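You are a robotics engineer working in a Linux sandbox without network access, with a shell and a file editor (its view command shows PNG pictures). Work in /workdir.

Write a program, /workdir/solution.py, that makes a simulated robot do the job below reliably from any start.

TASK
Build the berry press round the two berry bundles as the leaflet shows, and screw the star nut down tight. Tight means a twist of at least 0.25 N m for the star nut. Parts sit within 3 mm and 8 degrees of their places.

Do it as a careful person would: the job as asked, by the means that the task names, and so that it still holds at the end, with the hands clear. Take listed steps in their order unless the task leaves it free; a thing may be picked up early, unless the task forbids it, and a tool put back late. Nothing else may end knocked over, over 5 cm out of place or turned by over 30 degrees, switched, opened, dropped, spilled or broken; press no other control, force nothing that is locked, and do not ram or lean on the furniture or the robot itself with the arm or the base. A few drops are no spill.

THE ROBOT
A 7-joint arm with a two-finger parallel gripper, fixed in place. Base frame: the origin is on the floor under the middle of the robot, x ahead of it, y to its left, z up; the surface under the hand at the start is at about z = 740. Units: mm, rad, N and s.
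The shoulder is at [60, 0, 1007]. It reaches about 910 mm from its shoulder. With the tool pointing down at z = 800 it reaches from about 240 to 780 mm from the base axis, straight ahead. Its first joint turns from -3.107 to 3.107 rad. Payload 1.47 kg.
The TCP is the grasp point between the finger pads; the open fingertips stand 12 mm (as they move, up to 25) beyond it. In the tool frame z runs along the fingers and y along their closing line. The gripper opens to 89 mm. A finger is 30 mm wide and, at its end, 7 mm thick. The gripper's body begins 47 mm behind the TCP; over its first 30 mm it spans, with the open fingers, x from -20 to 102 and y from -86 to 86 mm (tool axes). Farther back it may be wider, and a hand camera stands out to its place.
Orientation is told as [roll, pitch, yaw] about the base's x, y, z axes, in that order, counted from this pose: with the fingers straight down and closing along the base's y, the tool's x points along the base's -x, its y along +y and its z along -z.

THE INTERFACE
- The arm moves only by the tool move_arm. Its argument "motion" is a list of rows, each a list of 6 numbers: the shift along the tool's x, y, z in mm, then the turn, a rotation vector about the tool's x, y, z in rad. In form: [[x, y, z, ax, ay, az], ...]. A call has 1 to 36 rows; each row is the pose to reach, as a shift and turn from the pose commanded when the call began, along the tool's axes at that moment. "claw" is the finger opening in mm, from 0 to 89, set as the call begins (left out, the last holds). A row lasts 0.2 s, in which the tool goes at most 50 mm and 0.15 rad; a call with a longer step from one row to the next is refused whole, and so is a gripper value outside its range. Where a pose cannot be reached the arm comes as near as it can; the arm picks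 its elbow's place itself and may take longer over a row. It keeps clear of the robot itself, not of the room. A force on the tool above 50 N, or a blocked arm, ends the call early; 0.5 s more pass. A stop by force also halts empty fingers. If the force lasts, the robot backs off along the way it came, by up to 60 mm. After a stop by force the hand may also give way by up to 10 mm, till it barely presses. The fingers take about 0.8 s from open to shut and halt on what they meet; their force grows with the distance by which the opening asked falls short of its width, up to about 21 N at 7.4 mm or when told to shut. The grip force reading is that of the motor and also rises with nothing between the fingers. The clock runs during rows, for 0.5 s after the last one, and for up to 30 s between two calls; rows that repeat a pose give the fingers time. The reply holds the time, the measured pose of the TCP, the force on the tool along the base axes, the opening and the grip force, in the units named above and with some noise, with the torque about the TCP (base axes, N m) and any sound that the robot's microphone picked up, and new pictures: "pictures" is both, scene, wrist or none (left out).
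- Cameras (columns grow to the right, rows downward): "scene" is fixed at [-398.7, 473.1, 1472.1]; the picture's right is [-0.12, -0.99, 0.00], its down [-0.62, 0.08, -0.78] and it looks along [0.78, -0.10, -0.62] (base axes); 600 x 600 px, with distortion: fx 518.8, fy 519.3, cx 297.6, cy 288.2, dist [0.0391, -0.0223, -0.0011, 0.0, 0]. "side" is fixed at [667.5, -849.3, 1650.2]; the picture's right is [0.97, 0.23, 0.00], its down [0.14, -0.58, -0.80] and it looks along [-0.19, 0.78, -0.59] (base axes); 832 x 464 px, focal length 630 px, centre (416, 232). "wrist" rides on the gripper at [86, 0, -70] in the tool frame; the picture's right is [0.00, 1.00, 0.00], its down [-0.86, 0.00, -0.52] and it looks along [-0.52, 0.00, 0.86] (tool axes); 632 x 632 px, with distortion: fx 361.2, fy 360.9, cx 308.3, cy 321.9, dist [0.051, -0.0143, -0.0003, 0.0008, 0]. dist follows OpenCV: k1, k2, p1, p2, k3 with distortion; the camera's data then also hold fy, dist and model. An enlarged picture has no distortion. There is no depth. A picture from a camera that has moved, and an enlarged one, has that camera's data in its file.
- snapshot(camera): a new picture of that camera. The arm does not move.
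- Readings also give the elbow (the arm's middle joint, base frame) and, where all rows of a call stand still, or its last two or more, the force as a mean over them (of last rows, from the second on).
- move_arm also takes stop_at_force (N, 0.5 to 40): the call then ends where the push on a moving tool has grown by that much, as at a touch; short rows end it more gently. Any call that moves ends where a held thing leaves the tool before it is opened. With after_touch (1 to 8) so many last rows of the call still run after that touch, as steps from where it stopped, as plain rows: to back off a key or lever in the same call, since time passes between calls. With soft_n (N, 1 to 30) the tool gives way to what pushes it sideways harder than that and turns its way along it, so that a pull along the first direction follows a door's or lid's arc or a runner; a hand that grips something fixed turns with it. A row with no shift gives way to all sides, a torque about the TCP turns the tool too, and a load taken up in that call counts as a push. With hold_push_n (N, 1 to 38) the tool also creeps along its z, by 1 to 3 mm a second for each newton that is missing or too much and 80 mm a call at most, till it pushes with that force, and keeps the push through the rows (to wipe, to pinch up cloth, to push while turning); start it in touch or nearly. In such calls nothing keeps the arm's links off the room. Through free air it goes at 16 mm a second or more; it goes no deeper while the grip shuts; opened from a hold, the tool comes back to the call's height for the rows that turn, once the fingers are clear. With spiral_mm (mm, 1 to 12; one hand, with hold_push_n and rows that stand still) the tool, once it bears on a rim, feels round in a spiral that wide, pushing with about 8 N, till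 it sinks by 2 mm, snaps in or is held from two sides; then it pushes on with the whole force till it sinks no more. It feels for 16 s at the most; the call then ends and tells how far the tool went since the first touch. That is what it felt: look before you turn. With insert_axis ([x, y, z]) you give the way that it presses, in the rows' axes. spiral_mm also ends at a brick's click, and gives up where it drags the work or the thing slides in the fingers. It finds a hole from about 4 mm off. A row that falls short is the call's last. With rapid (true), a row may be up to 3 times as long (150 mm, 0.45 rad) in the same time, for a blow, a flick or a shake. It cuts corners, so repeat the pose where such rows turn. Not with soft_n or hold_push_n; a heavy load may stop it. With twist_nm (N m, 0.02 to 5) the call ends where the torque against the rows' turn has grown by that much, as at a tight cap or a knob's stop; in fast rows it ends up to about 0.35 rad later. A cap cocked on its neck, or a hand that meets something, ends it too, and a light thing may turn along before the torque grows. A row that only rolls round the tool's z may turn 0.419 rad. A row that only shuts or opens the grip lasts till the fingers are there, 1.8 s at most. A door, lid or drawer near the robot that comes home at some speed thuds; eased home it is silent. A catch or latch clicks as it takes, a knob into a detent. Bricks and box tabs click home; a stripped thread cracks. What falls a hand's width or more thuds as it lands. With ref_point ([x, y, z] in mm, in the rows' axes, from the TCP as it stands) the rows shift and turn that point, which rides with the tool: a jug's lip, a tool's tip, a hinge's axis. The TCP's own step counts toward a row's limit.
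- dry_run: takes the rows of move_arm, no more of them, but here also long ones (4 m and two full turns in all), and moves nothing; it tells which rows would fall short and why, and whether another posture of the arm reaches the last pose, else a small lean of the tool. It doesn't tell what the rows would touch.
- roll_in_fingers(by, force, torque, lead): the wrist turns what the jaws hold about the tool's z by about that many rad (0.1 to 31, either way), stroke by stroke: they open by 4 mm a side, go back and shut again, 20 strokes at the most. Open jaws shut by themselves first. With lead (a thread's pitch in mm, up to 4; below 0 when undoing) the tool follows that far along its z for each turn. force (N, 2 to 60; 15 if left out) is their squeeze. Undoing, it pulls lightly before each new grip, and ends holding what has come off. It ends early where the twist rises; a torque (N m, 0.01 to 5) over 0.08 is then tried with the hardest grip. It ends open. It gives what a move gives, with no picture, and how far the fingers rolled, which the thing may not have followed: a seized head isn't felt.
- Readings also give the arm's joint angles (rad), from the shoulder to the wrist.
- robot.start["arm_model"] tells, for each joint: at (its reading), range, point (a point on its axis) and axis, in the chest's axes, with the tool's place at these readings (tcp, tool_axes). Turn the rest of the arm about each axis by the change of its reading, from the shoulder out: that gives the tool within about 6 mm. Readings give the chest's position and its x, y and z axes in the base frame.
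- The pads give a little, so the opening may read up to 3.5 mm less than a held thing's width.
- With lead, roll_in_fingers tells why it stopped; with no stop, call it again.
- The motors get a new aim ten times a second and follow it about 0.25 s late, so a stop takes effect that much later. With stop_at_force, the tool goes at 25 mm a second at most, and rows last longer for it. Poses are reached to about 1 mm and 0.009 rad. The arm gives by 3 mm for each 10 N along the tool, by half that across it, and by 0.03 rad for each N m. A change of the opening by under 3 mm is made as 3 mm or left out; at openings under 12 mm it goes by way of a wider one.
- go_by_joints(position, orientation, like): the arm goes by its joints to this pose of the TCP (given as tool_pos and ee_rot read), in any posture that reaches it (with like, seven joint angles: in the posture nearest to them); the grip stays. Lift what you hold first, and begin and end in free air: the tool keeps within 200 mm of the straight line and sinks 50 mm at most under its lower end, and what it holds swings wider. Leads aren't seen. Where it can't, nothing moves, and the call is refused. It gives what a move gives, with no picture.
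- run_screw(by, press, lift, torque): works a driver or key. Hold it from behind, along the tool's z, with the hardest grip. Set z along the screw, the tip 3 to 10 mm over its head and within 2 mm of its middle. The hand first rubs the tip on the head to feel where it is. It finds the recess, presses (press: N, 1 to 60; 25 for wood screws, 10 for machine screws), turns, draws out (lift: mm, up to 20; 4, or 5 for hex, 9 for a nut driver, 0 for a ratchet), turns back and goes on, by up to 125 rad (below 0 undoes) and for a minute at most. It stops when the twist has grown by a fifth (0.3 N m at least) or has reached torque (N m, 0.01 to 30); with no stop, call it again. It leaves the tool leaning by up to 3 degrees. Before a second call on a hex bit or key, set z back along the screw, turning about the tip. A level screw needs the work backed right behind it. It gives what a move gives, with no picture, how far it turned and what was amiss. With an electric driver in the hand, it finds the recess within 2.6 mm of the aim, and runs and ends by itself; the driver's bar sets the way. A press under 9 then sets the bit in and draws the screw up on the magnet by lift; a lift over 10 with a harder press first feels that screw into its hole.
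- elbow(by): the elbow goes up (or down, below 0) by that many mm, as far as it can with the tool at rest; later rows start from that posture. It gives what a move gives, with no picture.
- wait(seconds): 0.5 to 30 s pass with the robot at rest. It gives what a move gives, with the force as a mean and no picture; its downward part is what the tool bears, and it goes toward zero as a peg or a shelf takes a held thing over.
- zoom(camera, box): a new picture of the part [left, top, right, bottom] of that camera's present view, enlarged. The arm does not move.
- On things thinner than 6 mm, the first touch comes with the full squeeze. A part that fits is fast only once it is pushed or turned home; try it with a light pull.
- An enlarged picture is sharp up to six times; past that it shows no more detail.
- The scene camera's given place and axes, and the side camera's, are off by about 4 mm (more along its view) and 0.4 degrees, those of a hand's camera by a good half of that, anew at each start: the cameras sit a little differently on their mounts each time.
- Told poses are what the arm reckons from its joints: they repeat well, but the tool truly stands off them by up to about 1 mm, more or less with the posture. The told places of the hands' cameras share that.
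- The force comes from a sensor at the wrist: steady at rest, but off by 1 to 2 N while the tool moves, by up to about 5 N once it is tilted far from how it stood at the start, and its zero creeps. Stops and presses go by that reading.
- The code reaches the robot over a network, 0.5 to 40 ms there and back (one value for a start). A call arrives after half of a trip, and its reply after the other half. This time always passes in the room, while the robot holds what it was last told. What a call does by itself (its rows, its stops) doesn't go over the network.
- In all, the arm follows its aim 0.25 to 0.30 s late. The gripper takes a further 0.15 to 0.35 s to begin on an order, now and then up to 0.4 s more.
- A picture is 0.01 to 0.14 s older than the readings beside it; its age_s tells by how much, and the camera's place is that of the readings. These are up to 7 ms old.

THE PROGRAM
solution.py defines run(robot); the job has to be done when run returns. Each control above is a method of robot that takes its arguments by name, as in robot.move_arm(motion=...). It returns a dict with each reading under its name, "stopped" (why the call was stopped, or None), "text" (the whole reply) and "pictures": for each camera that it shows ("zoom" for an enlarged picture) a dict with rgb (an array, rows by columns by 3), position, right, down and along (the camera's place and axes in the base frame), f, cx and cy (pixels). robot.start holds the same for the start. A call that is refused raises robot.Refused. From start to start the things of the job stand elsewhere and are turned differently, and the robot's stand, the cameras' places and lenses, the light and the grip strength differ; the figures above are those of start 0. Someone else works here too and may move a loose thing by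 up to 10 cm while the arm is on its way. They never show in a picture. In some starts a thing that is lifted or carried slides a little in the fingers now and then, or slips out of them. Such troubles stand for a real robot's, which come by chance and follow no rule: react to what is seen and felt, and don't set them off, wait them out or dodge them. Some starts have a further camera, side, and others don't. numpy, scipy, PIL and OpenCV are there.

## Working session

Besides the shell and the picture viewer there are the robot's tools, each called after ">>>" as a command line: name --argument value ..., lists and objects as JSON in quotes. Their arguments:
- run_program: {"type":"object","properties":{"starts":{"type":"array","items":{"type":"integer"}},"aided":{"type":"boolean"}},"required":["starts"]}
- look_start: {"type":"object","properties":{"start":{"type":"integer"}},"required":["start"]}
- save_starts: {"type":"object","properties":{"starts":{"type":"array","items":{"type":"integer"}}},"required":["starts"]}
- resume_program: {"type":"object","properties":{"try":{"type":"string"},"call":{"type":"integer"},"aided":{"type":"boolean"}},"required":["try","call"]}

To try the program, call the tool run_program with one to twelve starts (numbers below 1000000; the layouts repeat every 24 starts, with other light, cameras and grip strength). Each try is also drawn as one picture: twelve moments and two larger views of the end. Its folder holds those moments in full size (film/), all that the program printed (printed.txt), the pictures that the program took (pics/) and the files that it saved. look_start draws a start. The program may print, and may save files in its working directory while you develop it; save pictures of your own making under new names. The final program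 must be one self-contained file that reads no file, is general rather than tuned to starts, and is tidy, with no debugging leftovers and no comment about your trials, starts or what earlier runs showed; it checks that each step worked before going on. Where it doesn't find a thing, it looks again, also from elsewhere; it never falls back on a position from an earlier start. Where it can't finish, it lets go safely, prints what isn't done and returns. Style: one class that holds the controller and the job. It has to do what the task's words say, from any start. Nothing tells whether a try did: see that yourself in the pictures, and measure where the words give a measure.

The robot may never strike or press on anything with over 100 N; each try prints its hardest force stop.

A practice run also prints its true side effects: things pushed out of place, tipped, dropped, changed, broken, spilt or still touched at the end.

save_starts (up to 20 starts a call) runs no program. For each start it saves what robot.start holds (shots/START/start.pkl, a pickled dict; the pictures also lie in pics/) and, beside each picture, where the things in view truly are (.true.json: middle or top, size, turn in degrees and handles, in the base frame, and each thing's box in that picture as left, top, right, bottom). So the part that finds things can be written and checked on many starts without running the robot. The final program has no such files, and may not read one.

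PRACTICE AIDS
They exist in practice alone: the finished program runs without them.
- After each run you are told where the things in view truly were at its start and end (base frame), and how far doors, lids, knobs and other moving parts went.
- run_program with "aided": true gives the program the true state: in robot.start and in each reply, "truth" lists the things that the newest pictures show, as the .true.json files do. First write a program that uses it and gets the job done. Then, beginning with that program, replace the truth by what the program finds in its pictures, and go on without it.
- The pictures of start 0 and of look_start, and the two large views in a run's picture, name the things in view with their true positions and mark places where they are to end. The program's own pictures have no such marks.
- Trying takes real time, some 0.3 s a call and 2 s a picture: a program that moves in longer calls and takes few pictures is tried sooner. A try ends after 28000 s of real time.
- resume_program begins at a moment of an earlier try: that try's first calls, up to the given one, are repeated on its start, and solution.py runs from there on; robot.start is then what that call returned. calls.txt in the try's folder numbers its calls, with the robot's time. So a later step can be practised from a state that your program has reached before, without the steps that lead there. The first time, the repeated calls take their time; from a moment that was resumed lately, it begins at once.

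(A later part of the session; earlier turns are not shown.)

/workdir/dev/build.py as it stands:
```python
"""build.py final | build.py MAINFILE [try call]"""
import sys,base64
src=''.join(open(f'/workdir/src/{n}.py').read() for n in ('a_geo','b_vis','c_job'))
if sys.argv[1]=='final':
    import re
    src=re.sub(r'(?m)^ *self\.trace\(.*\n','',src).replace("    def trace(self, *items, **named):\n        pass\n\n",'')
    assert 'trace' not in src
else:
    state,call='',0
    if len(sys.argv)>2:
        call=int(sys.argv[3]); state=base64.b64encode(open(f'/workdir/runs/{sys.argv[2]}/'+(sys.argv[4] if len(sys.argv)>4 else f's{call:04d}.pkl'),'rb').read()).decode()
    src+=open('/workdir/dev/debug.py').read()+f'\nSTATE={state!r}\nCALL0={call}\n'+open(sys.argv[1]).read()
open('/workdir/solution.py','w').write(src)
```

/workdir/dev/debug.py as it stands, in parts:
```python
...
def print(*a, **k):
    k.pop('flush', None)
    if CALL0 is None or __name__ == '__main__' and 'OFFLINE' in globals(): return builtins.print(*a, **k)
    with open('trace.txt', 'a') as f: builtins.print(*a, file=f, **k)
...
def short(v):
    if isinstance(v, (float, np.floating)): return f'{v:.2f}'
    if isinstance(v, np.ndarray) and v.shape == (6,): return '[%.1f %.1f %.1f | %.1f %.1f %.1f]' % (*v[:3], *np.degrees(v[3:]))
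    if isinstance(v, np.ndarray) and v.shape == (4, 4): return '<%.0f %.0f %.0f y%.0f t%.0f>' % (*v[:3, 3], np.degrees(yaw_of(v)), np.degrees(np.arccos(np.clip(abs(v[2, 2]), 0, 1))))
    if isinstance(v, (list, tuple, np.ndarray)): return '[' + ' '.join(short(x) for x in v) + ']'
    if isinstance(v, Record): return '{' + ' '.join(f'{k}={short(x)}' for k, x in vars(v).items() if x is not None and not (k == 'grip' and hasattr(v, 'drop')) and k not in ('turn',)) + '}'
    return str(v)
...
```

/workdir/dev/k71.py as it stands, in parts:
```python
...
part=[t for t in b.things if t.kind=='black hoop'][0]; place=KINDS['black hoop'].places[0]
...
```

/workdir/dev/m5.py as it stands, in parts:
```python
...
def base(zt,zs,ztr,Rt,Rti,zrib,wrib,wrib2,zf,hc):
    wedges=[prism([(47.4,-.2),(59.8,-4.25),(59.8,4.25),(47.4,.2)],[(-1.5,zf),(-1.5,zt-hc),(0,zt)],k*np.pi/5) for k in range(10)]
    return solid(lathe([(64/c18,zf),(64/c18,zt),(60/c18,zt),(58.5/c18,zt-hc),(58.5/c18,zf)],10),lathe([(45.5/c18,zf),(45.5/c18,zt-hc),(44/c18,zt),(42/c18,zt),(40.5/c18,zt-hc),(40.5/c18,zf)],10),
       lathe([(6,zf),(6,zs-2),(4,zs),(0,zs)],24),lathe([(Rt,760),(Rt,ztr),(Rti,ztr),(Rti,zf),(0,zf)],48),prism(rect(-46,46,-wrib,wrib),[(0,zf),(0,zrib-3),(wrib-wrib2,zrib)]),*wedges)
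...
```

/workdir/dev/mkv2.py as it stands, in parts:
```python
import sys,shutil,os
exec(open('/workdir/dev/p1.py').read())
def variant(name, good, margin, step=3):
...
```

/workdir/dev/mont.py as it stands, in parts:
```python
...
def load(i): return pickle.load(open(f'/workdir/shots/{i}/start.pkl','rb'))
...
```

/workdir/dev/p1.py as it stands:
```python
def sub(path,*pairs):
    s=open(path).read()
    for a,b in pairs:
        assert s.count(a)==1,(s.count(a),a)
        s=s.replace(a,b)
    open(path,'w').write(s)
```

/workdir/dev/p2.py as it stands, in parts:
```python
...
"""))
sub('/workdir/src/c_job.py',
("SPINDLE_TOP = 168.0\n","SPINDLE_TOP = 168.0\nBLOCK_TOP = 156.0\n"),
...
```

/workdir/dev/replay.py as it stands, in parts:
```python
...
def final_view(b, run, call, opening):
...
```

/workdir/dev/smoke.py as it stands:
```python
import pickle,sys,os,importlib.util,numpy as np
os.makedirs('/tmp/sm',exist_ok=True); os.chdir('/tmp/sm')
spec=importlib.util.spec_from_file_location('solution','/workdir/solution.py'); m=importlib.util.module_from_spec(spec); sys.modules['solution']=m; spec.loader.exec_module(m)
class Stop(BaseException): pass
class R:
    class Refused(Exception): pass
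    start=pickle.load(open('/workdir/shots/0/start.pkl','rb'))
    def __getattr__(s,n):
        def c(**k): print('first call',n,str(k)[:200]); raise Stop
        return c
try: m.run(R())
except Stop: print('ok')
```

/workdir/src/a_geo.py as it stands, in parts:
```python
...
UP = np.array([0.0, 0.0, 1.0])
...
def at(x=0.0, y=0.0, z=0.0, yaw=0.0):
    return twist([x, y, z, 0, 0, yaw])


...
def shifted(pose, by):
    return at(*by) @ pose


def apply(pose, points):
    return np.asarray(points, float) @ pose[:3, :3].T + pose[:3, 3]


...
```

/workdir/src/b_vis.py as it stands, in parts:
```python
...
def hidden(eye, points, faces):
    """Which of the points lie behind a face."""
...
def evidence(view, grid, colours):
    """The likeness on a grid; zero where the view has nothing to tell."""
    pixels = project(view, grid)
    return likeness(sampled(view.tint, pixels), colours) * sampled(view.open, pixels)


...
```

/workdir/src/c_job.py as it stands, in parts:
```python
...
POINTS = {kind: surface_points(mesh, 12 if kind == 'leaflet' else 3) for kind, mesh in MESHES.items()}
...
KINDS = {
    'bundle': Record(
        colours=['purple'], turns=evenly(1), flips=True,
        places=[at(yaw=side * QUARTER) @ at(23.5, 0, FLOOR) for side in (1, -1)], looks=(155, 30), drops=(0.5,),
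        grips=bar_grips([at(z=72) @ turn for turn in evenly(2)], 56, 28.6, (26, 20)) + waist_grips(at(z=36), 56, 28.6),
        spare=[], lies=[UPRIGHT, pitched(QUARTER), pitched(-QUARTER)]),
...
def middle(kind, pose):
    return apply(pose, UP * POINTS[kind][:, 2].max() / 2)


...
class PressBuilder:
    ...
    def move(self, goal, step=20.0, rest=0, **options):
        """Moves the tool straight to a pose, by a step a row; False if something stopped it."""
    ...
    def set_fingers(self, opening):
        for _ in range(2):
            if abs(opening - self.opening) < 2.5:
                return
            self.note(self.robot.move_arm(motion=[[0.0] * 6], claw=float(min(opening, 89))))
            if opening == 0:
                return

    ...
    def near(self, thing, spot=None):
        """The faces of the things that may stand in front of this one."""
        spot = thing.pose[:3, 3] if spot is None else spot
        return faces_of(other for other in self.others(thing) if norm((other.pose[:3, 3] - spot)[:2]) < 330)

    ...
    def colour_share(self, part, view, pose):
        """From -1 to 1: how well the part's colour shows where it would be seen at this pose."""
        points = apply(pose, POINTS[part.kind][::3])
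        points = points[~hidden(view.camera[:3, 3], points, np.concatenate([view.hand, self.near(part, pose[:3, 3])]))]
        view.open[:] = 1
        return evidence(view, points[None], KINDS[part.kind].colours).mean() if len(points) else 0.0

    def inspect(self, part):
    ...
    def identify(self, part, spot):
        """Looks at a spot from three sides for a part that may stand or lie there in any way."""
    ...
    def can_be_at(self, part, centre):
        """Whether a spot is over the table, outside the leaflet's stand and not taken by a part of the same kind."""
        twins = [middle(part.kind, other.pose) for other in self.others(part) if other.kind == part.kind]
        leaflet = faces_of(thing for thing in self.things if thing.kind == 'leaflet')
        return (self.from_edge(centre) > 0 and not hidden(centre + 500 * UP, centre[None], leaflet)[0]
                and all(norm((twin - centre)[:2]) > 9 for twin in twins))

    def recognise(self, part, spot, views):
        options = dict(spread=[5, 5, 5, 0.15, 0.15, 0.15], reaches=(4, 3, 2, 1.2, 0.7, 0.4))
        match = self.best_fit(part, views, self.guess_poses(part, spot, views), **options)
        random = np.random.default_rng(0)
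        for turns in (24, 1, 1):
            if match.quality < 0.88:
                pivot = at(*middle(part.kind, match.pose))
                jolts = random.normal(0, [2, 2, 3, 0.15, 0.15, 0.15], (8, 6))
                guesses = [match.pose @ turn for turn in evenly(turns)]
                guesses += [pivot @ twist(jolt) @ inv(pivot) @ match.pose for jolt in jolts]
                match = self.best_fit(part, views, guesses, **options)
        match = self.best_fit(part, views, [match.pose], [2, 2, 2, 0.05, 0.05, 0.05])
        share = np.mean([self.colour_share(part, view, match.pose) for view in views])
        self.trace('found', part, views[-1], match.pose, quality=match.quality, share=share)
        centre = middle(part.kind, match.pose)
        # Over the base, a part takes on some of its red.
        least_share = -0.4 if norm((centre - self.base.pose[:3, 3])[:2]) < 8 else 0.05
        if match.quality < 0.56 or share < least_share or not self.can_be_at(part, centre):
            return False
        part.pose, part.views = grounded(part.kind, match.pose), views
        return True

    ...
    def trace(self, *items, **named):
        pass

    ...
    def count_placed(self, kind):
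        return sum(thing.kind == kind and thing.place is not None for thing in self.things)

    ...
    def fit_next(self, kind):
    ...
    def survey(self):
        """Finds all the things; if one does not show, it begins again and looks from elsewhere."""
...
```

```bash
cd /workdir && python - <<'E'
exec(open('/workdir/dev/p1.py').read())
sub('/workdir/src/c_job.py',
("""        centre = middle(part.kind, match.pose)
        # Over the base, a part takes on some of its red.
        least_share = -0.4 if norm((centre - self.base.pose[:3, 3])[:2]) < 8 else 0.05
        if match.quality < 0.56 or share < least_share or not self.can_be_at(part, centre):
""","""        if match.quality < 0.56 or share < 0.05 or not self.can_be_at(part, middle(part.kind, match.pose)):
"""),
("""        points = apply(pose, POINTS[part.kind][::3])
        points = points[~hidden(view.camera[:3, 3], points, np.concatenate([view.hand, self.near(part, pose[:3, 3])]))]
        view.open[:] = 1
        return evidence(view, points[None], KINDS[part.kind].colours).mean() if len(points) else 0.0
""","""        points, allowance = apply(pose, POINTS[part.kind][::3]), 0
        if part.kind == 'black hoop' and norm((pose - self.base.pose)[:2, 3]) < 12:
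            # Round the staves the ring takes on the base's red, while the lugs stay nearly black.
            points, allowance = points[norm(points - pose[:3, 3], axis=1) > 68], 0.35
        points = points[~hidden(view.camera[:3, 3], points, np.concatenate([view.hand, self.near(part, pose[:3, 3])]))]
        view.open[:] = 1
        return evidence(view, points[None], KINDS[part.kind].colours).mean() + allowance if len(points) else 0.0
"""))
E
cat > dev/k77.py <<'E'
exec(open('/workdir/dev/replay.py').read())
import re,collections
cv2.setNumThreads(1)
b,_=load('048_start321',379)
for n in (411,414,417,420):
    v=final_view(b,'047_start321',n,25.7)
    print(n,{k:short([b.colour_share(t,v,t.pose if k!='black hoop' else b.base.pose@KINDS[k].places[0]) for t in b.things if t.kind==k]) for k in ('bundle','stave','black hoop')})
res=collections.defaultdict(list)
for f in sorted(glob.glob('/workdir/runs/0[2-4]*/trace.txt'))[-30:]:
    run=f.split('/')[-2]
    for n,kind in re.findall(r'#(\d+) t\d+ (?:seated|nut) (.+?) quality=0.[789]',open(f).read()):
        if not os.path.exists(f'/workdir/runs/{run}/v{int(n):04d}.pkl'): continue
        b,v=load(run,int(n)); part=min([t for t in b.things if t.kind==kind and (t.place is None or kind=='nut') and t.pose is not None],key=lambda t:norm((t.pose-b.base.pose)[:2,3]))
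        pose=part.pose if kind!='nut' else b.base.pose@at(z=156)
        res[kind].append(b.colour_share(part,v,pose))
for k,x in res.items(): print(k,len(x),short(np.percentile(x,[0,10,50,100])))
E
cd /tmp; (OMP_NUM_THREADS=1 timeout 540 python /workdir/dev/k75.py absent > /tmp/o4.txt 2>&1) & OMP_NUM_THREADS=1 python /workdir/dev/k77.py; OMP_NUM_THREADS=1 python /workdir/dev/k71.py 2>&1 | tail -8; wait; cat /tmp/o4.txt
```

```text
411 {'bundle': '[0.82 0.83]', 'stave': '[0.49 0.49 0.18 0.40 0.56 0.68 0.87 1.00 1.00 0.83]', 'black hoop': '[0.46]'}
414 {'bundle': '[0.72 0.99]', 'stave': '[0.50 0.43 0.11 -0.00 0.26 0.68 0.71 0.63 0.41 0.47]', 'black hoop': '[0.53]'}
417 {'bundle': '[0.51 0.62]', 'stave': '[0.73 0.47 0.25 0.00 0.31 0.76 0.89 0.81 0.61 0.70]', 'black hoop': '[0.67]'}
420 {'bundle': '[0.67 0.77]', 'stave': '[0.24 -0.20 0.42 0.39 0.58 0.74 0.91 0.86 0.91 0.93]', 'black hoop': '[0.37]'}
block 18 [0.85 0.89 0.93 0.99]
bundle 39 [0.72 0.76 0.79 0.86]
stave 180 [-0.19 0.30 0.82 1.00]
black hoop 16 [0.43 0.46 0.58 0.86]
top hoop 17 [0.37 0.58 0.66 0.71]
plate 17 [0.82 0.83 0.86 0.93]
nut 13 [0.40 0.46 0.60 0.67]
found {'quality': '0.65', 'share': '0.54'} <552 267 780 y135 t0>
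True
[[740.08 473.84 775.  ]
 [725.71 413.75 775.  ]
 [711.43 471.79 775.  ]]
found {'quality': '0.54', 'share': '0.16'} <784 495 826 y164 t68>
False
leaflet ['<771 372 740 y43 t0>']
top hoop {'quality': '0.42', 'share': '-0.91'} <539 261 819 y123 t84> False
plate {'quality': '0.58', 'share': '-1.00'} <551 292 784 y-116 t84> False
block {'quality': '0.68', 'share': '-0.09'} <524 307 756 y-50 t30> False
nut {'quality': '0.51', 'share': '-0.57'} <577 245 803 y89 t64> False
048_start321 staves {'quality': '0.69', 'share': '-0.04'} <554 318 798 y125 t89> [551.92 267.66] False
048_start321 bare {'quality': '0.52', 'share': '-0.65'} <549 269 762 y110 t5> [551.92 267.66] False
046_start304 staves {'quality': '0.61', 'share': '0.16'} <524 305 775 y128 t14> [516.14 304.17] True
046_start304 bare {'quality': '0.55', 'share': '-0.65'} <515 305 749 y-163 t2> [516.14 304.17] False
046_start305 staves {'quality': '0.70', 'share': '0.26'} <591 374 780 y-151 t2> [587.64 375.77] True
046_start305 bare {'quality': '0.56', 'share': '-0.65'} <592 376 748 y-97 t2> [587.64 375.77] False
```

```bash
cd /workdir && cat > dev/m_hoop.py <<'E'
def main(b):
    if not STATE: b.survey()
    for kind in ('bundle', 'stave'):
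        while b.count_placed(kind) < len(KINDS[kind].places): b.fit_next(kind)
    hoop = [t for t in b.things if t.kind == 'black hoop'][0]
    keep = hoop.pose; hoop.last_pose = b.base.pose @ KINDS['black hoop'].places[0]; hoop.pose = None
    print('ABSENT ->', b.identify(hoop, b.base.pose[:3, 3])); hoop.pose, hoop.last_pose, hoop.views = keep, None, []
    lower, done = b.lower, []
    def slip(tool):
        if done: return lower(tool)
        done.append(1); b.move(shifted(tool, 45 * UP), 2.5, stop_at_force=5); b.set_fingers(26); print('DROPPED')
    b.lower = slip
    b.fit_next('black hoop'); print('PLACED')
    b.fit_next('top hoop')
E
ls runs/048_start321/s03*.pkl; python dev/build.py dev/m_hoop.py 048_start321 349
```

```text
runs/048_start321/s0322.pkl
runs/048_start321/s0349.pkl
runs/048_start321/s0379.pkl
```

>>> resume_program --try "048_start321" --call 349 --aided true

```text
start 321: the program ran to its end; ended at 750 s after 83 calls; force stops 0; side effects: none; picture: runs/049_start321/film.png
truly, at the start (base frame, mm): berry bundle middle [284.0, 240.0, 776.0], turned -113.0 degrees; berry bundle middle [134.0, 454.0, 776.0], turned -77.0 degrees; oak stave middle [230.0, 430.0, 798.0], turned -51.0 degrees; oak stave middle [258.0, 396.0, 798.0], turned -51.0 degrees; oak stave middle [286.0, 362.0, 798.0], turned -51.0 degrees; oak stave middle [314.0, 328.0, 798.0], turned -51.0 degrees; oak stave middle [342.0, 294.0, 798.0], turned -51.0 degrees; oak stave middle [606.0, 42.0, 798.0], turned -43.0 degrees; oak stave middle [638.0, 12.0, 798.0], turned -43.0 degrees; oak stave middle [670.0, -18.0, 798.0], turned -43.0 degrees; oak stave middle [703.0, -48.0, 798.0], turned -43.0 degrees; oak stave middle [735.0,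 -78.0, 798.0], turned -43.0 degrees; black hoop middle [491.0, 461.0, 747.0], turned 38.0 degrees; rimmed top hoop middle [744.0, 111.0, 748.0], turned 36.0 degrees; pressing plate middle [836.0, -35.0, 760.0], turned -79.0 degrees; pressing block middle [465.0, 151.0, 751.0], turned -11.0 degrees
truly, at the end (base frame, mm): berry bundle middle [568.0, 252.0, 798.0], turned -45.0 degrees; berry bundle middle [535.0, 285.0, 798.0], turned 135.0 degrees; oak stave middle [508.0, 246.0, 812.0], turned -153.0 degrees; oak stave middle [503.0, 276.0, 812.0], turned 171.0 degrees; oak stave middle [515.0, 304.0, 812.0], turned -44.0 degrees; oak stave middle [544.0, 320.0, 812.0], turned -81.0 degrees; oak stave middle [575.0, 314.0, 812.0], turned -117.0 degrees; oak stave middle [529.0, 222.0, 812.0], turned 62.0 degrees; oak stave middle [560.0, 217.0, 812.0], turned 99.0 degrees; oak stave middle [588.0, 232.0, 812.0], turned -45.0 degrees; oak stave middle [603.0, 260.0, 812.0], turned -9.0 degrees; oak stave middle [598.0, 292.0, 812.0], turned 27.0 degrees; black hoop middle [553.0, 269.0, 787.0], turned -46.0 degrees; rimmed top hoop middle [551.0, 269.0, 857.0], turned 135.0 degrees; pressing plate middle [836.0, -35.0, 760.0], turned -79.0 degrees; pressing block middle [465.0, 151.0, 751.0], turned -11.0 degrees
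DONE
```

```bash
cd /workdir && cp dev/final_047.py solution.py; R=$(ls -dt runs/*/ | head -1); echo $R; cut -c1-220 $R/trace.txt | grep -v " base "
```

```text
runs/049_start321/
#358 t577 found black hoop quality=0.57 share=-0.64 <553 269 768 y169 t12> | err [61.69 -190.58 27.37] yaw -49 tilt 0/12
ABSENT -> False
== #358 black hoop cpu 22
#361 t601 inspect black hoop quality=0.84 share=0.89 <492 460 740 y38 t0> | err [0.80 -0.71 -0.21] yaw 0 tilt 0/0
#365 t607 confirm black hoop quality=0.84 mean=0.82 | err [0.71 -0.79 0.17] yaw 0 tilt 0/0
#369 t612 confirm black hoop quality=0.86 mean=0.83 | err [0.69 -0.80 0.19] yaw 0 tilt 0/0
#370 t613 gripped black hoop width=16 opening=16.00 force=19.90
#378 t641 held black hoop quality=0.85 slid=[-0.1 -0.5 0.7 | -0.2 -0.7 0.2] | err [0.22 -1.27 0.64] yaw -0 tilt 0/1
#382 t647 held black hoop quality=0.89 slid=[-0.2 -0.1 -0.8 | 0.0 1.5 -0.0] | err [0.55 -1.36 -0.63] yaw 1 tilt 1/1
DROPPED
#385 t654 lowered black hoop left=[-0.30 0.03 44.94] force=[0.20 -0.60 0.00]
#399 t673 found black hoop quality=0.70 share=0.51 <554 268 779 y134 t1> | err [1.34 -1.11 -0.78] yaw -0 tilt 0/1
#402 t695 inspect black hoop quality=0.88 share=0.89 <554 267 779 y134 t1> | err [0.50 -1.69 -0.51] yaw -0 tilt 0/1
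PLACED
== #402 top hoop cpu 49
#405 t699 inspect top hoop quality=0.81 share=0.94 <744 109 740 y35 t0> | err [-0.22 -1.66 0.81] yaw -1 tilt 0/0
#408 t703 confirm top hoop quality=0.90 mean=0.86 | err [-0.22 -1.59 0.62] yaw -0 tilt 0/0
#412 t708 confirm top hoop quality=0.92 mean=0.88 | err [-0.20 -1.55 0.49] yaw -0 tilt 0/0
#413 t710 gripped top hoop width=15.80 opening=15.10 force=19.90
#421 t736 held top hoop quality=0.95 slid=[-0.3 -0.3 0.1 | 0.0 0.3 0.3] | err [-0.16 -1.03 -0.43] yaw 0 tilt 1/1
#425 t742 held top hoop quality=0.96 slid=[0.2 -0.7 0.2 | 0.1 0.0 -0.0] | err [0.42 -1.12 -0.18] yaw -0 tilt 0/0
#427 t746 lowered top hoop left=[-0.46 0.68 -0.53] force=[0.50 -0.60 -3.00]
#428 t746 tipped top hoop angle=0.06 force=[0.20 -0.50 -3.10] moment=[-0.07 0.05 0.00]
#432 t750 seated top hoop quality=0.97 off=[0.2 0.3 -0.0 | 0.1 -0.1 -0.2] | err [0.55 -1.40 -0.44] yaw -0 tilt 0/0
```

```bash
cd /workdir && python dev/build.py final && python dev/unused.py; python dev/smoke.py | tail -1; awk 'length>120' solution.py; grep -nE "trace|truth|pickle|open\(" solution.py; diff dev/final_047.py solution.py; cp solution.py dev/final_050.py; rm -rf dev/src_050; cp -r src dev/src_050
```

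```text
unused var outline_search score
unused var outline_search score
unused var outline_search score
undefined set()
missing attrs set()
ok
1082a1083,1084
>         # Lowered a little, what the part rests on cannot hide its lower edge.
>         blockers[:, :3] -= 2.5 * UP
1089c1091,1094
<         points = apply(pose, POINTS[part.kind][::3])
---
>         points, allowance = apply(pose, POINTS[part.kind][::3]), 0
>         if part.kind == 'black hoop' and norm((pose - self.base.pose)[:2, 3]) < 12:
>             # Round the staves the ring takes on the base's red, while the lugs stay nearly black.
>             points, allowance = points[norm(points - pose[:3, 3], axis=1) > 68], 0.35
1092c1097
<         return evidence(view, points[None], KINDS[part.kind].colours).mean() if len(points) else 0.0
---
>         return evidence(view, points[None], KINDS[part.kind].colours).mean() + allowance if len(points) else 0.0
1123,1124c1128,1132
<         colours = {'base': ['red'], 'rack': ['tan']} | {kind: info.colours for kind, info in KINDS.items()}
<         return [other for other in self.others(part) if colours.get(other.kind) == colours[part.kind]]
---
>         """The other things that show this part's colour; the leaflet's drawings show them all."""
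>         own = KINDS[part.kind].colours
>         colours = {'base': ['red'], 'rack': ['tan'], 'leaflet': own}
>         colours |= {kind: info.colours for kind, info in KINDS.items()}
>         return [other for other in self.others(part) if colours[other.kind] == own]
1155a1164,1170
>     def can_be_at(self, part, centre):
>         """Whether a spot is over the table, outside the leaflet's stand and not taken by a part of the same kind."""
>         twins = [middle(part.kind, other.pose) for other in self.others(part) if other.kind == part.kind]
>         leaflet = faces_of(thing for thing in self.things if thing.kind == 'leaflet')
>         return (self.from_edge(centre) > 0 and not hidden(centre + 500 * UP, centre[None], leaflet)[0]
>                 and all(norm((twin - centre)[:2]) > 9 for twin in twins))
> 
1169,1171c1184
<         twins = [other for other in self.others(part) if other.kind == part.kind
<                  and norm((middle(part.kind, other.pose) - middle(part.kind, match.pose))[:2]) < 9]
<         if match.quality < 0.56 or share < 0.05 or twins or self.from_edge(middle(part.kind, match.pose)) < 0:
---
>         if match.quality < 0.56 or share < 0.05 or not self.can_be_at(part, middle(part.kind, match.pose)):
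```

>>> run_program --starts '[324,325,326,327,328,329,330,331,332,333,334,335]'

```text
start 324: the program ran to its end; ended at 1150 s after 522 calls; force stops 0; side effects: none; picture: runs/050_start324/film.png
truly, at the start (base frame, mm): berry bundle middle [406.0, 672.0, 776.0], turned -57.0 degrees; berry bundle middle [194.0, 543.0, 776.0], turned -139.0 degrees; oak stave middle [277.0, 455.0, 798.0], turned -30.0 degrees; oak stave middle [315.0, 434.0, 798.0], turned -30.0 degrees; oak stave middle [353.0, 412.0, 798.0], turned -30.0 degrees; oak stave middle [391.0, 390.0, 798.0], turned -30.0 degrees; oak stave middle [430.0, 368.0, 798.0], turned -30.0 degrees; oak stave middle [585.0, 136.0, 798.0], turned -38.0 degrees; oak stave middle [619.0, 109.0, 798.0], turned -38.0 degrees; oak stave middle [654.0, 81.0, 798.0], turned -38.0 degrees; oak stave middle [689.0, 54.0, 798.0], turned -38.0 degrees; oak stave middle [723.0, 27.0, 798.0], turned -38.0 degrees; black hoop middle [527.0, 500.0, 747.0], turned 59.0 degrees; rimmed top hoop middle [833.0, 154.0, 748.0], turned -121.0 degrees; pressing plate middle [895.0, -48.0, 760.0], turned 52.0 degrees; pressing block middle [599.0, 29.0, 751.0], turned 139.0 degrees
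truly, at the end (base frame, mm): berry bundle middle [603.0, 288.0, 798.0], turned -45.0 degrees; berry bundle middle [570.0, 321.0, 798.0], turned 134.0 degrees; oak stave middle [578.0, 355.0, 812.0], turned -80.0 degrees; oak stave middle [610.0, 350.0, 812.0], turned -117.0 degrees; oak stave middle [550.0, 341.0, 812.0], turned -45.0 degrees; oak stave middle [536.0, 312.0, 812.0], turned -10.0 degrees; oak stave middle [541.0, 280.0, 812.0], turned 26.0 degrees; oak stave middle [564.0, 258.0, 812.0], turned 63.0 degrees; oak stave middle [595.0, 252.0, 812.0], turned 99.0 degrees; oak stave middle [623.0, 267.0, 812.0], turned -45.0 degrees; oak stave middle [638.0, 295.0, 812.0], turned -9.0 degrees; oak stave middle [633.0, 328.0, 812.0], turned 27.0 degrees; black hoop middle [588.0, 304.0, 787.0], turned 136.0 degrees; rimmed top hoop middle [587.0, 304.0, 857.0], turned -45.0 degrees; pressing plate middle [587.0, 305.0, 854.0], turned 90.0 degrees; pressing block middle [587.0, 304.0, 885.0], turned 135.0 degrees
The press is built and the star nut is tight.

start 325: the program ran to its end; ended at 1164 s after 559 calls; force stops 0; side effects: none; picture: runs/050_start325/film.png
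truly, at the start (base frame, mm): berry bundle middle [130.0, 500.0, 776.0], turned 164.0 degrees; berry bundle middle [443.0, 699.0, 776.0], turned 48.0 degrees; oak stave middle [238.0, 446.0, 798.0], turned -37.0 degrees; oak stave middle [273.0, 419.0, 798.0], turned -37.0 degrees; oak stave middle [308.0, 393.0, 798.0], turned -37.0 degrees; oak stave middle [343.0, 366.0, 798.0], turned -37.0 degrees; oak stave middle [378.0, 339.0, 798.0], turned -37.0 degrees; oak stave middle [510.0, 178.0, 798.0], turned -40.0 degrees; oak stave middle [544.0, 150.0, 798.0], turned -40.0 degrees; oak stave middle [578.0, 122.0, 798.0], turned -40.0 degrees; oak stave middle [612.0, 94.0, 798.0], turned -40.0 degrees; oak stave middle [646.0, 66.0, 798.0], turned -40.0 degrees; black hoop middle [236.0, 681.0, 747.0], turned -79.0 degrees; rimmed top hoop middle [695.0, 257.0, 748.0], turned 101.0 degrees; pressing plate middle [759.0, 29.0, 760.0], turned -102.0 degrees; pressing block middle [432.0, 579.0, 751.0], turned -177.0 degrees
truly, at the end (base frame, mm): berry bundle middle [500.0, 391.0, 798.0], turned 135.0 degrees; berry bundle middle [534.0, 357.0, 798.0], turned -45.0 degrees; oak stave middle [470.0, 351.0, 812.0], turned -153.0 degrees; oak stave middle [465.0, 382.0, 812.0], turned -9.0 degrees; oak stave middle [479.0, 411.0, 812.0], turned -45.0 degrees; oak stave middle [540.0, 421.0, 812.0], turned -117.0 degrees; oak stave middle [508.0, 426.0, 812.0], turned 99.0 degrees; oak stave middle [493.0, 328.0, 812.0], turned 63.0 degrees; oak stave middle [525.0, 323.0, 812.0], turned 99.0 degrees; oak stave middle [553.0, 337.0, 812.0], turned -45.0 degrees; oak stave middle [568.0, 366.0, 812.0], turned -9.0 degrees; oak stave middle [563.0, 398.0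, 812.0], turned 27.0 degrees; black hoop middle [517.0, 374.0, 787.0], turned -45.0 degrees; rimmed top hoop middle [516.0, 373.0, 857.0], turned 135.0 degrees; pressing plate middle [517.0, 375.0, 854.0], turned -73.0 degrees; pressing block middle [516.0, 375.0, 885.0], turned 135.0 degrees
The press is built and the star nut is tight.

start 326: the program ran to its end; ended at 1022 s after 468 calls; force stops 0; side effects: none; picture: runs/050_start326/film.png
truly, at the start (base frame, mm): berry bundle middle [206.0, 592.0, 776.0], turned 127.0 degrees; berry bundle middle [93.0, 543.0, 776.0], turned -171.0 degrees; oak stave middle [142.0, 368.0, 798.0], turned -27.0 degrees; oak stave middle [181.0, 348.0, 798.0], turned -27.0 degrees; oak stave middle [220.0, 328.0, 798.0], turned -27.0 degrees; oak stave middle [259.0, 308.0, 798.0], turned -27.0 degrees; oak stave middle [298.0, 288.0, 798.0], turned -27.0 degrees; oak stave middle [564.0, 25.0, 798.0], turned -42.0 degrees; oak stave middle [597.0, -5.0, 798.0], turned -42.0 degrees; oak stave middle [629.0, -34.0, 798.0], turned -42.0 degrees; oak stave middle [662.0, -64.0, 798.0], turned -42.0 degrees; oak stave middle [694.0, -94.0, 798.0], turned -42.0 degrees; black hoop middle [350.0, 471.0, 747.0], turned 36.0 degrees; rimmed top hoop middle [654.0, 178.0, 748.0], turned 28.0 degrees; pressing plate middle [854.0, -48.0, 760.0], turned -153.0 degrees; pressing block middle [495.0, 81.0, 751.0], turned -106.0 degrees
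truly, at the end (base frame, mm): berry bundle middle [497.0, 251.0, 798.0], turned -46.0 degrees; berry bundle middle [465.0, 285.0, 798.0], turned 135.0 degrees; oak stave middle [434.0, 245.0, 812.0], turned -153.0 degrees; oak stave middle [444.0, 306.0, 812.0], turned -45.0 degrees; oak stave middle [505.0, 314.0, 812.0], turned -117.0 degrees; oak stave middle [472.0, 320.0, 812.0], turned -81.0 degrees; oak stave middle [430.0, 276.0, 812.0], turned -8.0 degrees; oak stave middle [458.0, 222.0, 812.0], turned 64.0 degrees; oak stave middle [489.0, 217.0, 812.0], turned 99.0 degrees; oak stave middle [518.0, 232.0, 812.0], turned -45.0 degrees; oak stave middle [532.0, 260.0, 812.0], turned -9.0 degrees; oak stave middle [527.0, 292.0, 812.0], turned 27.0 degrees; black hoop middle [482.0, 269.0, 787.0], turned -45.0 degrees; rimmed top hoop middle [481.0, 270.0, 857.0], turned 136.0 degrees; pressing plate middle [480.0, 268.0, 854.0], turned -114.0 degrees; pressing block middle [481.0, 269.0, 885.0], turned -45.0 degrees
The press is built and the star nut is tight.

start 327: the program ran to its end; ended at 1130 s after 537 calls; force stops 0; side effects: none; picture: runs/050_start327/film.png
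truly, at the start (base frame, mm): berry bundle middle [713.0, 18.0, 776.0], turned 59.0 degrees; berry bundle middle [679.0, 367.0, 776.0], turned 1.0 degrees; oak stave middle [486.0, 339.0, 798.0], turned -105.0 degrees; oak stave middle [475.0, 297.0, 798.0], turned -105.0 degrees; oak stave middle [463.0, 254.0, 798.0], turned -105.0 degrees; oak stave middle [452.0, 212.0, 798.0], turned -105.0 degrees; oak stave middle [440.0, 169.0, 798.0], turned -105.0 degrees; oak stave middle [516.0, -247.0, 798.0], turned -91.0 degrees; oak stave middle [515.0, -291.0, 798.0], turned -91.0 degrees; oak stave middle [514.0, -335.0, 798.0], turned -91.0 degrees; oak stave middle [513.0, -379.0, 798.0], turned -91.0 degrees; oak stave middle [512.0, -423.0, 798.0], turned -91.0 degrees; black hoop middle [658.0, 152.0, 747.0], turned -176.0 degrees; rimmed top hoop middle [674.0, -201.0, 748.0], turned -151.0 degrees; pressing plate middle [634.0, -450.0, 760.0], turned -165.0 degrees; pressing block middle [479.0, 65.0, 751.0], turned 119.0 degrees
truly, at the end (base frame, mm): berry bundle middle [630.0, -26.0, 798.0], turned 89.0 degrees; berry bundle middle [630.0, -74.0, 798.0], turned -92.0 degrees; oak stave middle [600.0, -92.0, 812.0], turned -126.0 degrees; oak stave middle [599.0, -8.0, 812.0], turned 126.0 degrees; oak stave middle [630.0, 2.0, 812.0], turned -90.0 degrees; oak stave middle [660.0, -8.0, 812.0], turned -126.0 degrees; oak stave middle [679.0, -34.0, 812.0], turned -162.0 degrees; oak stave middle [580.0, -34.0, 812.0], turned -18.0 degrees; oak stave middle [580.0, -66.0, 812.0], turned 18.0 degrees; oak stave middle [630.0, -102.0, 812.0], turned -90.0 degrees; oak stave middle [660.0, -93.0, 812.0], turned -54.0 degrees; oak stave middle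 [680.0, -66.0, 812.0], turned -18.0 degrees; black hoop middle [629.0, -50.0, 787.0], turned 91.0 degrees; rimmed top hoop middle [630.0, -50.0, 857.0], turned -91.0 degrees; pressing plate middle [630.0, -50.0, 854.0], turned -125.0 degrees; pressing block middle [629.0, -50.0, 885.0], turned 90.0 degrees
The press is built and the star nut is tight.

start 328: the program ran to its end; ended at 1137 s after 532 calls; force stops 0; side effects: none; picture: runs/050_start328/film.png
truly, at the start (base frame, mm): berry bundle middle [227.0, 690.0, 776.0], turned 3.0 degrees; berry bundle middle [405.0, 653.0, 776.0], turned -33.0 degrees; oak stave middle [165.0, 378.0, 798.0], turned -25.0 degrees; oak stave middle [205.0, 360.0, 798.0], turned -25.0 degrees; oak stave middle [244.0, 341.0, 798.0], turned -25.0 degrees; oak stave middle [284.0, 322.0, 798.0], turned -25.0 degrees; oak stave middle [324.0, 304.0, 798.0], turned -25.0 degrees; oak stave middle [499.0, 87.0, 798.0], turned -40.0 degrees; oak stave middle [532.0, 59.0, 798.0], turned -40.0 degrees; oak stave middle [566.0, 31.0, 798.0], turned -40.0 degrees; oak stave middle [600.0, 2.0, 798.0], turned -40.0 degrees; oak stave middle [634.0, -26.0, 798.0], turned -40.0 degrees; black hoop middle [379.0, 446.0, 747.0], turned -131.0 degrees; rimmed top hoop middle [726.0, 114.0, 748.0], turned -80.0 degrees; pressing plate middle [777.0, -93.0, 760.0], turned -68.0 degrees; pressing block middle [396.0, 151.0, 751.0], turned 65.0 degrees
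truly, at the end (base frame, mm): berry bundle middle [499.0, 321.0, 798.0], turned 135.0 degrees; berry bundle middle [533.0, 287.0, 798.0], turned -45.0 degrees; oak stave middle [465.0, 312.0, 812.0], turned -9.0 degrees; oak stave middle [508.0, 355.0, 812.0], turned -81.0 degrees; oak stave middle [540.0, 350.0, 812.0], turned -117.0 degrees; oak stave middle [480.0, 340.0, 812.0], turned -45.0 degrees; oak stave middle [471.0, 280.0, 812.0], turned 27.0 degrees; oak stave middle [493.0, 258.0, 812.0], turned 63.0 degrees; oak stave middle [524.0, 253.0, 812.0], turned 99.0 degrees; oak stave middle [554.0, 267.0, 812.0], turned -44.0 degrees; oak stave middle [568.0, 296.0, 812.0], turned -9.0 degrees; oak stave middle [563.0, 328.0, 812.0], turned 27.0 degrees; black hoop middle [516.0, 304.0, 787.0], turned 135.0 degrees; rimmed top hoop middle [517.0, 304.0, 857.0], turned -45.0 degrees; pressing plate middle [517.0, 304.0, 854.0], turned -19.0 degrees; pressing block middle [515.0, 304.0, 885.0], turned 135.0 degrees
The press is built and the star nut is tight.

start 329: the program ran to its end; ended at 1143 s after 561 calls; force stops 0; side effects: none; picture: runs/050_start329/film.png
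truly, at the start (base frame, mm): berry bundle middle [588.0, 522.0, 776.0], turned 91.0 degrees; berry bundle middle [383.0, 670.0, 776.0], turned -39.0 degrees; oak stave middle [228.0, 579.0, 798.0], turned -52.0 degrees; oak stave middle [255.0, 545.0, 798.0], turned -52.0 degrees; oak stave middle [282.0, 510.0, 798.0], turned -52.0 degrees; oak stave middle [309.0, 475.0, 798.0], turned -52.0 degrees; oak stave middle [336.0, 440.0, 798.0], turned -52.0 degrees; oak stave middle [671.0, 141.0, 798.0], turned -73.0 degrees; oak stave middle [684.0, 99.0, 798.0], turned -73.0 degrees; oak stave middle [697.0, 57.0, 798.0], turned -73.0 degrees; oak stave middle [710.0, 15.0, 798.0], turned -73.0 degrees; oak stave middle [723.0, -27.0, 798.0], turned -73.0 degrees; black hoop middle [453.0, 549.0, 747.0], turned 50.0 degrees; rimmed top hoop middle [726.0, 249.0, 748.0], turned 139.0 degrees; pressing plate middle [567.0, 191.0, 760.0], turned -179.0 degrees; pressing block middle [476.0, 270.0, 751.0], turned -103.0 degrees
truly, at the end (base frame, mm): berry bundle middle [571.0, 391.0, 798.0], turned 135.0 degrees; berry bundle middle [603.0, 358.0, 798.0], turned -45.0 degrees; oak stave middle [541.0, 351.0, 812.0], turned -153.0 degrees; oak stave middle [536.0, 382.0, 812.0], turned -9.0 degrees; oak stave middle [550.0, 411.0, 812.0], turned -45.0 degrees; oak stave middle [578.0, 426.0, 812.0], turned -81.0 degrees; oak stave middle [610.0, 421.0, 812.0], turned -117.0 degrees; oak stave middle [564.0, 328.0, 812.0], turned -116.0 degrees; oak stave middle [596.0, 323.0, 812.0], turned -80.0 degrees; oak stave middle [623.0, 338.0, 812.0], turned -45.0 degrees; oak stave middle [638.0, 367.0, 812.0], turned -9.0 degrees; oak stave middle [633.0, 398.0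, 812.0], turned 27.0 degrees; black hoop middle [587.0, 375.0, 787.0], turned -45.0 degrees; rimmed top hoop middle [588.0, 375.0, 857.0], turned 136.0 degrees; pressing plate middle [587.0, 374.0, 854.0], turned -151.0 degrees; pressing block middle [587.0, 375.0, 885.0], turned -45.0 degrees
The press is built and the star nut is tight.

start 330: the program ran to its end; ended at 1040 s after 491 calls; force stops 0; side effects: none; picture: runs/050_start330/film.png
truly, at the start (base frame, mm): berry bundle middle [126.0, 512.0, 776.0], turned -69.0 degrees; berry bundle middle [268.0, 824.0, 776.0], turned -151.0 degrees; oak stave middle [160.0, 454.0, 798.0], turned -51.0 degrees; oak stave middle [187.0, 419.0, 798.0], turned -51.0 degrees; oak stave middle [215.0, 385.0, 798.0], turned -51.0 degrees; oak stave middle [243.0, 351.0, 798.0], turned -51.0 degrees; oak stave middle [270.0, 317.0, 798.0], turned -51.0 degrees; oak stave middle [510.0, 180.0, 798.0], turned -52.0 degrees; oak stave middle [537.0, 145.0, 798.0], turned -52.0 degrees; oak stave middle [564.0, 111.0, 798.0], turned -52.0 degrees; oak stave middle [592.0, 76.0, 798.0], turned -52.0 degrees; oak stave middle [619.0, 41.0, 798.0], turned -52.0 degrees; black hoop middle [325.0, 522.0, 747.0], turned 53.0 degrees; rimmed top hoop middle [611.0, 273.0, 748.0], turned 34.0 degrees; pressing plate middle [749.0, -29.0, 760.0], turned -113.0 degrees; pressing block middle [250.0, 713.0, 751.0], turned -145.0 degrees
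truly, at the end (base frame, mm): berry bundle middle [429.0, 391.0, 798.0], turned 134.0 degrees; berry bundle middle [463.0, 358.0, 798.0], turned -46.0 degrees; oak stave middle [399.0, 351.0, 812.0], turned -153.0 degrees; oak stave middle [394.0, 382.0, 812.0], turned 171.0 degrees; oak stave middle [408.0, 411.0, 812.0], turned -45.0 degrees; oak stave middle [437.0, 426.0, 812.0], turned -81.0 degrees; oak stave middle [469.0, 421.0, 812.0], turned -117.0 degrees; oak stave middle [422.0, 328.0, 812.0], turned 63.0 degrees; oak stave middle [454.0, 323.0, 812.0], turned 99.0 degrees; oak stave middle [482.0, 338.0, 812.0], turned -45.0 degrees; oak stave middle [497.0, 367.0, 812.0], turned -9.0 degrees; oak stave middle [492.0, 399.0, 812.0], turned 28.0 degrees; black hoop middle [446.0, 375.0, 787.0], turned -45.0 degrees; rimmed top hoop middle [446.0, 376.0, 857.0], turned 135.0 degrees; pressing plate middle [446.0, 375.0, 854.0], turned -79.0 degrees; pressing block middle [446.0, 375.0, 885.0], turned 134.0 degrees
The press is built and the star nut is tight.

start 331: the program ran to its end; ended at 1003 s after 483 calls; force stops 0; side effects: none; picture: runs/050_start331/film.png
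truly, at the start (base frame, mm): berry bundle middle [458.0, 689.0, 776.0], turned 63.0 degrees; berry bundle middle [332.0, 598.0, 776.0], turned 106.0 degrees; oak stave middle [177.0, 425.0, 798.0], turned -26.0 degrees; oak stave middle [217.0, 406.0, 798.0], turned -26.0 degrees; oak stave middle [256.0, 387.0, 798.0], turned -26.0 degrees; oak stave middle [296.0, 368.0, 798.0], turned -26.0 degrees; oak stave middle [336.0, 349.0, 798.0], turned -26.0 degrees; oak stave middle [490.0, 83.0, 798.0], turned -41.0 degrees; oak stave middle [523.0, 54.0, 798.0], turned -41.0 degrees; oak stave middle [557.0, 26.0, 798.0], turned -41.0 degrees; oak stave middle [590.0, -3.0, 798.0], turned -41.0 degrees; oak stave middle [623.0, -32.0, 798.0], turned -41.0 degrees; black hoop middle [403.0, 499.0, 747.0], turned 43.0 degrees; rimmed top hoop middle [727.0, 201.0, 748.0], turned 153.0 degrees; pressing plate middle [773.0, -44.0, 760.0], turned 123.0 degrees; pressing block middle [548.0, 445.0, 751.0], turned -10.0 degrees
truly, at the end (base frame, mm): berry bundle middle [534.0, 287.0, 798.0], turned -45.0 degrees; berry bundle middle [500.0, 321.0, 798.0], turned 134.0 degrees; oak stave middle [470.0, 281.0, 812.0], turned -153.0 degrees; oak stave middle [508.0, 356.0, 812.0], turned -81.0 degrees; oak stave middle [539.0, 350.0, 812.0], turned -117.0 degrees; oak stave middle [479.0, 340.0, 812.0], turned -44.0 degrees; oak stave middle [493.0, 258.0, 812.0], turned 63.0 degrees; oak stave middle [465.0, 313.0, 812.0], turned -9.0 degrees; oak stave middle [525.0, 253.0, 812.0], turned 99.0 degrees; oak stave middle [553.0, 267.0, 812.0], turned -45.0 degrees; oak stave middle [567.0, 296.0, 812.0], turned -9.0 degrees; oak stave middle [562.0, 328.0, 812.0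], turned 27.0 degrees; black hoop middle [515.0, 304.0, 787.0], turned -45.0 degrees; rimmed top hoop middle [516.0, 304.0, 857.0], turned 135.0 degrees; pressing plate middle [516.0, 304.0, 854.0], turned 149.0 degrees; pressing block middle [516.0, 304.0, 885.0], turned -45.0 degrees
The press is built and the star nut is tight.

start 332: the program ran to its end; ended at 1421 s after 660 calls; force stops 0; side effects: none; picture: runs/050_start332/film.png
truly, at the start (base frame, mm): berry bundle middle [96.0, 484.0, 776.0], turned -82.0 degrees; berry bundle middle [314.0, 704.0, 776.0], turned -26.0 degrees; oak stave middle [126.0, 565.0, 798.0], turned -46.0 degrees; oak stave middle [157.0, 533.0, 798.0], turned -46.0 degrees; oak stave middle [187.0, 501.0, 798.0], turned -46.0 degrees; oak stave middle [218.0, 469.0, 798.0], turned -46.0 degrees; oak stave middle [248.0, 438.0, 798.0], turned -46.0 degrees; oak stave middle [606.0, 264.0, 798.0], turned -50.0 degrees; oak stave middle [635.0, 230.0, 798.0], turned -50.0 degrees; oak stave middle [663.0, 197.0, 798.0], turned -50.0 degrees; oak stave middle [692.0, 163.0, 798.0], turned -50.0 degrees; oak stave middle [720.0, 130.0, 798.0], turned -50.0 degrees; black hoop middle [356.0, 519.0, 747.0], turned 156.0 degrees; rimmed top hoop middle [839.0, 305.0, 748.0], turned -24.0 degrees; pressing plate middle [655.0, 14.0, 760.0], turned -85.0 degrees; pressing block middle [208.0, 634.0, 751.0], turned -113.0 degrees
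truly, at the end (base frame, mm): berry bundle middle [465.0, 426.0, 798.0], turned 134.0 degrees; berry bundle middle [498.0, 393.0, 798.0], turned -45.0 degrees; oak stave middle [435.0, 386.0, 812.0], turned -153.0 degrees; oak stave middle [430.0, 418.0, 812.0], turned -8.0 degrees; oak stave middle [444.0, 447.0, 812.0], turned -45.0 degrees; oak stave middle [473.0, 461.0, 812.0], turned -81.0 degrees; oak stave middle [505.0, 456.0, 812.0], turned -117.0 degrees; oak stave middle [457.0, 363.0, 812.0], turned -117.0 degrees; oak stave middle [489.0, 360.0, 812.0], turned -81.0 degrees; oak stave middle [518.0, 373.0, 812.0], turned -45.0 degrees; oak stave middle [532.0, 402.0, 812.0], turned -8.0 degrees; oak stave middle [527.0, 433.0, 812.0], turned 27.0 degrees; black hoop middle [481.0, 411.0, 787.0], turned 135.0 degrees; rimmed top hoop middle [481.0, 410.0, 857.0], turned -45.0 degrees; pressing plate middle [482.0, 410.0, 854.0], turned -56.0 degrees; pressing block middle [481.0, 410.0, 885.0], turned -45.0 degrees
The press is built and the star nut is tight.

start 333: the program ran to its end; ended at 1052 s after 493 calls; force stops 0; side effects: none; picture: runs/050_start333/film.png
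truly, at the start (base frame, mm): berry bundle middle [388.0, 459.0, 776.0], turned 8.0 degrees; berry bundle middle [497.0, 438.0, 776.0], turned -135.0 degrees; oak stave middle [17.0, 449.0, 798.0], turned -22.0 degrees; oak stave middle [58.0, 433.0, 798.0], turned -22.0 degrees; oak stave middle [98.0, 417.0, 798.0], turned -22.0 degrees; oak stave middle [139.0, 400.0, 798.0], turned -22.0 degrees; oak stave middle [180.0, 384.0, 798.0], turned -22.0 degrees; oak stave middle [373.0, 107.0, 798.0], turned -36.0 degrees; oak stave middle [409.0, 81.0, 798.0], turned -36.0 degrees; oak stave middle [444.0, 55.0, 798.0], turned -36.0 degrees; oak stave middle [480.0, 29.0, 798.0], turned -36.0 degrees; oak stave middle [515.0, 3.0, 798.0], turned -36.0 degrees; black hoop middle [272.0, 509.0, 747.0], turned 41.0 degrees; rimmed top hoop middle [547.0, 275.0, 748.0], turned -143.0 degrees; pressing plate middle [765.0, 218.0, 760.0], turned 143.0 degrees; pressing block middle [256.0, 339.0, 751.0], turned 161.0 degrees
truly, at the end (base frame, mm): berry bundle middle [393.0, 356.0, 798.0], turned 135.0 degrees; berry bundle middle [426.0, 322.0, 798.0], turned -45.0 degrees; oak stave middle [461.0, 331.0, 812.0], turned 171.0 degrees; oak stave middle [447.0, 302.0, 812.0], turned 135.0 degrees; oak stave middle [387.0, 293.0, 812.0], turned 63.0 degrees; oak stave middle [364.0, 316.0, 812.0], turned -153.0 degrees; oak stave middle [359.0, 347.0, 812.0], turned -9.0 degrees; oak stave middle [434.0, 386.0, 812.0], turned -116.0 degrees; oak stave middle [402.0, 390.0, 812.0], turned -81.0 degrees; oak stave middle [374.0, 376.0, 812.0], turned -45.0 degrees; oak stave middle [418.0, 288.0, 812.0], turned 99.0 degrees; oak stave middle [457.0, 363.0, 812.0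], turned 27.0 degrees; black hoop middle [410.0, 340.0, 787.0], turned -45.0 degrees; rimmed top hoop middle [411.0, 338.0, 857.0], turned -45.0 degrees; pressing plate middle [410.0, 339.0, 854.0], turned 171.0 degrees; pressing block middle [411.0, 338.0, 885.0], turned 134.0 degrees
The press is built and the star nut is tight.

start 334: the program ran to its end; ended at 994 s after 469 calls; force stops 0; side effects: none; picture: runs/050_start334/film.png
truly, at the start (base frame, mm): berry bundle middle [75.0, 471.0, 776.0], turned -71.0 degrees; berry bundle middle [322.0, 613.0, 776.0], turned -125.0 degrees; oak stave middle [140.0, 431.0, 798.0], turned -42.0 degrees; oak stave middle [173.0, 402.0, 798.0], turned -42.0 degrees; oak stave middle [206.0, 373.0, 798.0], turned -42.0 degrees; oak stave middle [238.0, 343.0, 798.0], turned -42.0 degrees; oak stave middle [271.0, 314.0, 798.0], turned -42.0 degrees; oak stave middle [435.0, 101.0, 798.0], turned -47.0 degrees; oak stave middle [465.0, 69.0, 798.0], turned -47.0 degrees; oak stave middle [495.0, 37.0, 798.0], turned -47.0 degrees; oak stave middle [525.0, 4.0, 798.0], turned -47.0 degrees; oak stave middle [555.0, -28.0, 798.0], turned -47.0 degrees; black hoop middle [326.0, 421.0, 747.0], turned 138.0 degrees; rimmed top hoop middle [633.0, 208.0, 748.0], turned 63.0 degrees; pressing plate middle [734.0, -6.0, 760.0], turned 115.0 degrees; pressing block middle [374.0, 196.0, 751.0], turned 69.0 degrees
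truly, at the end (base frame, mm): berry bundle middle [500.0, 321.0, 798.0], turned 134.0 degrees; berry bundle middle [532.0, 287.0, 798.0], turned -46.0 degrees; oak stave middle [553.0, 268.0, 812.0], turned 135.0 degrees; oak stave middle [493.0, 258.0, 812.0], turned 63.0 degrees; oak stave middle [464.0, 312.0, 812.0], turned -9.0 degrees; oak stave middle [508.0, 355.0, 812.0], turned -81.0 degrees; oak stave middle [540.0, 350.0, 812.0], turned -117.0 degrees; oak stave middle [479.0, 340.0, 812.0], turned -45.0 degrees; oak stave middle [470.0, 280.0, 812.0], turned 27.0 degrees; oak stave middle [524.0, 253.0, 812.0], turned 99.0 degrees; oak stave middle [568.0, 296.0, 812.0], turned -9.0 degrees; oak stave middle [562.0, 328.0, 812.0], turned 27.0 degrees; black hoop middle [516.0, 305.0, 787.0], turned 136.0 degrees; rimmed top hoop middle [516.0, 304.0, 857.0], turned 135.0 degrees; pressing plate middle [516.0, 303.0, 854.0], turned 142.0 degrees; pressing block middle [516.0, 304.0, 885.0], turned -45.0 degrees
The press is built and the star nut is tight.

start 335: the program ran to its end; ended at 1080 s after 495 calls; force stops 0; side effects: none; picture: runs/050_start335/film.png
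truly, at the start (base frame, mm): berry bundle middle [196.0, 443.0, 776.0], turned -114.0 degrees; berry bundle middle [323.0, 620.0, 776.0], turned 158.0 degrees; oak stave middle [326.0, 471.0, 798.0], turned -46.0 degrees; oak stave middle [357.0, 439.0, 798.0], turned -46.0 degrees; oak stave middle [387.0, 407.0, 798.0], turned -46.0 degrees; oak stave middle [418.0, 375.0, 798.0], turned -46.0 degrees; oak stave middle [448.0, 343.0, 798.0], turned -46.0 degrees; oak stave middle [569.0, 94.0, 798.0], turned -49.0 degrees; oak stave middle [598.0, 61.0, 798.0], turned -49.0 degrees; oak stave middle [627.0, 28.0, 798.0], turned -49.0 degrees; oak stave middle [656.0, -5.0, 798.0], turned -49.0 degrees; oak stave middle [685.0, -39.0, 798.0], turned -49.0 degrees; black hoop middle [478.0, 497.0, 747.0], turned 132.0 degrees; rimmed top hoop middle [713.0, 224.0, 748.0], turned 117.0 degrees; pressing plate middle [888.0, 57.0, 760.0], turned 21.0 degrees; pressing block middle [561.0, -10.0, 751.0], turned -56.0 degrees
truly, at the end (base frame, mm): berry bundle middle [534.0, 285.0, 798.0], turned 134.0 degrees; berry bundle middle [569.0, 252.0, 798.0], turned -46.0 degrees; oak stave middle [528.0, 222.0, 812.0], turned -117.0 degrees; oak stave middle [506.0, 245.0, 812.0], turned -153.0 degrees; oak stave middle [500.0, 276.0, 812.0], turned 171.0 degrees; oak stave middle [544.0, 320.0, 812.0], turned -81.0 degrees; oak stave middle [515.0, 305.0, 812.0], turned -45.0 degrees; oak stave middle [575.0, 315.0, 812.0], turned -117.0 degrees; oak stave middle [560.0, 217.0, 812.0], turned -81.0 degrees; oak stave middle [588.0, 232.0, 812.0], turned -45.0 degrees; oak stave middle [603.0, 260.0, 812.0], turned -9.0 degrees; oak stave middle [598.0, 293.0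, 812.0], turned 27.0 degrees; black hoop middle [551.0, 268.0, 787.0], turned 135.0 degrees; rimmed top hoop middle [552.0, 268.0, 857.0], turned 136.0 degrees; pressing plate middle [551.0, 269.0, 854.0], turned 34.0 degrees; pressing block middle [551.0, 268.0, 885.0], turned -44.0 degrees
The press is built and the star nut is tight.
```

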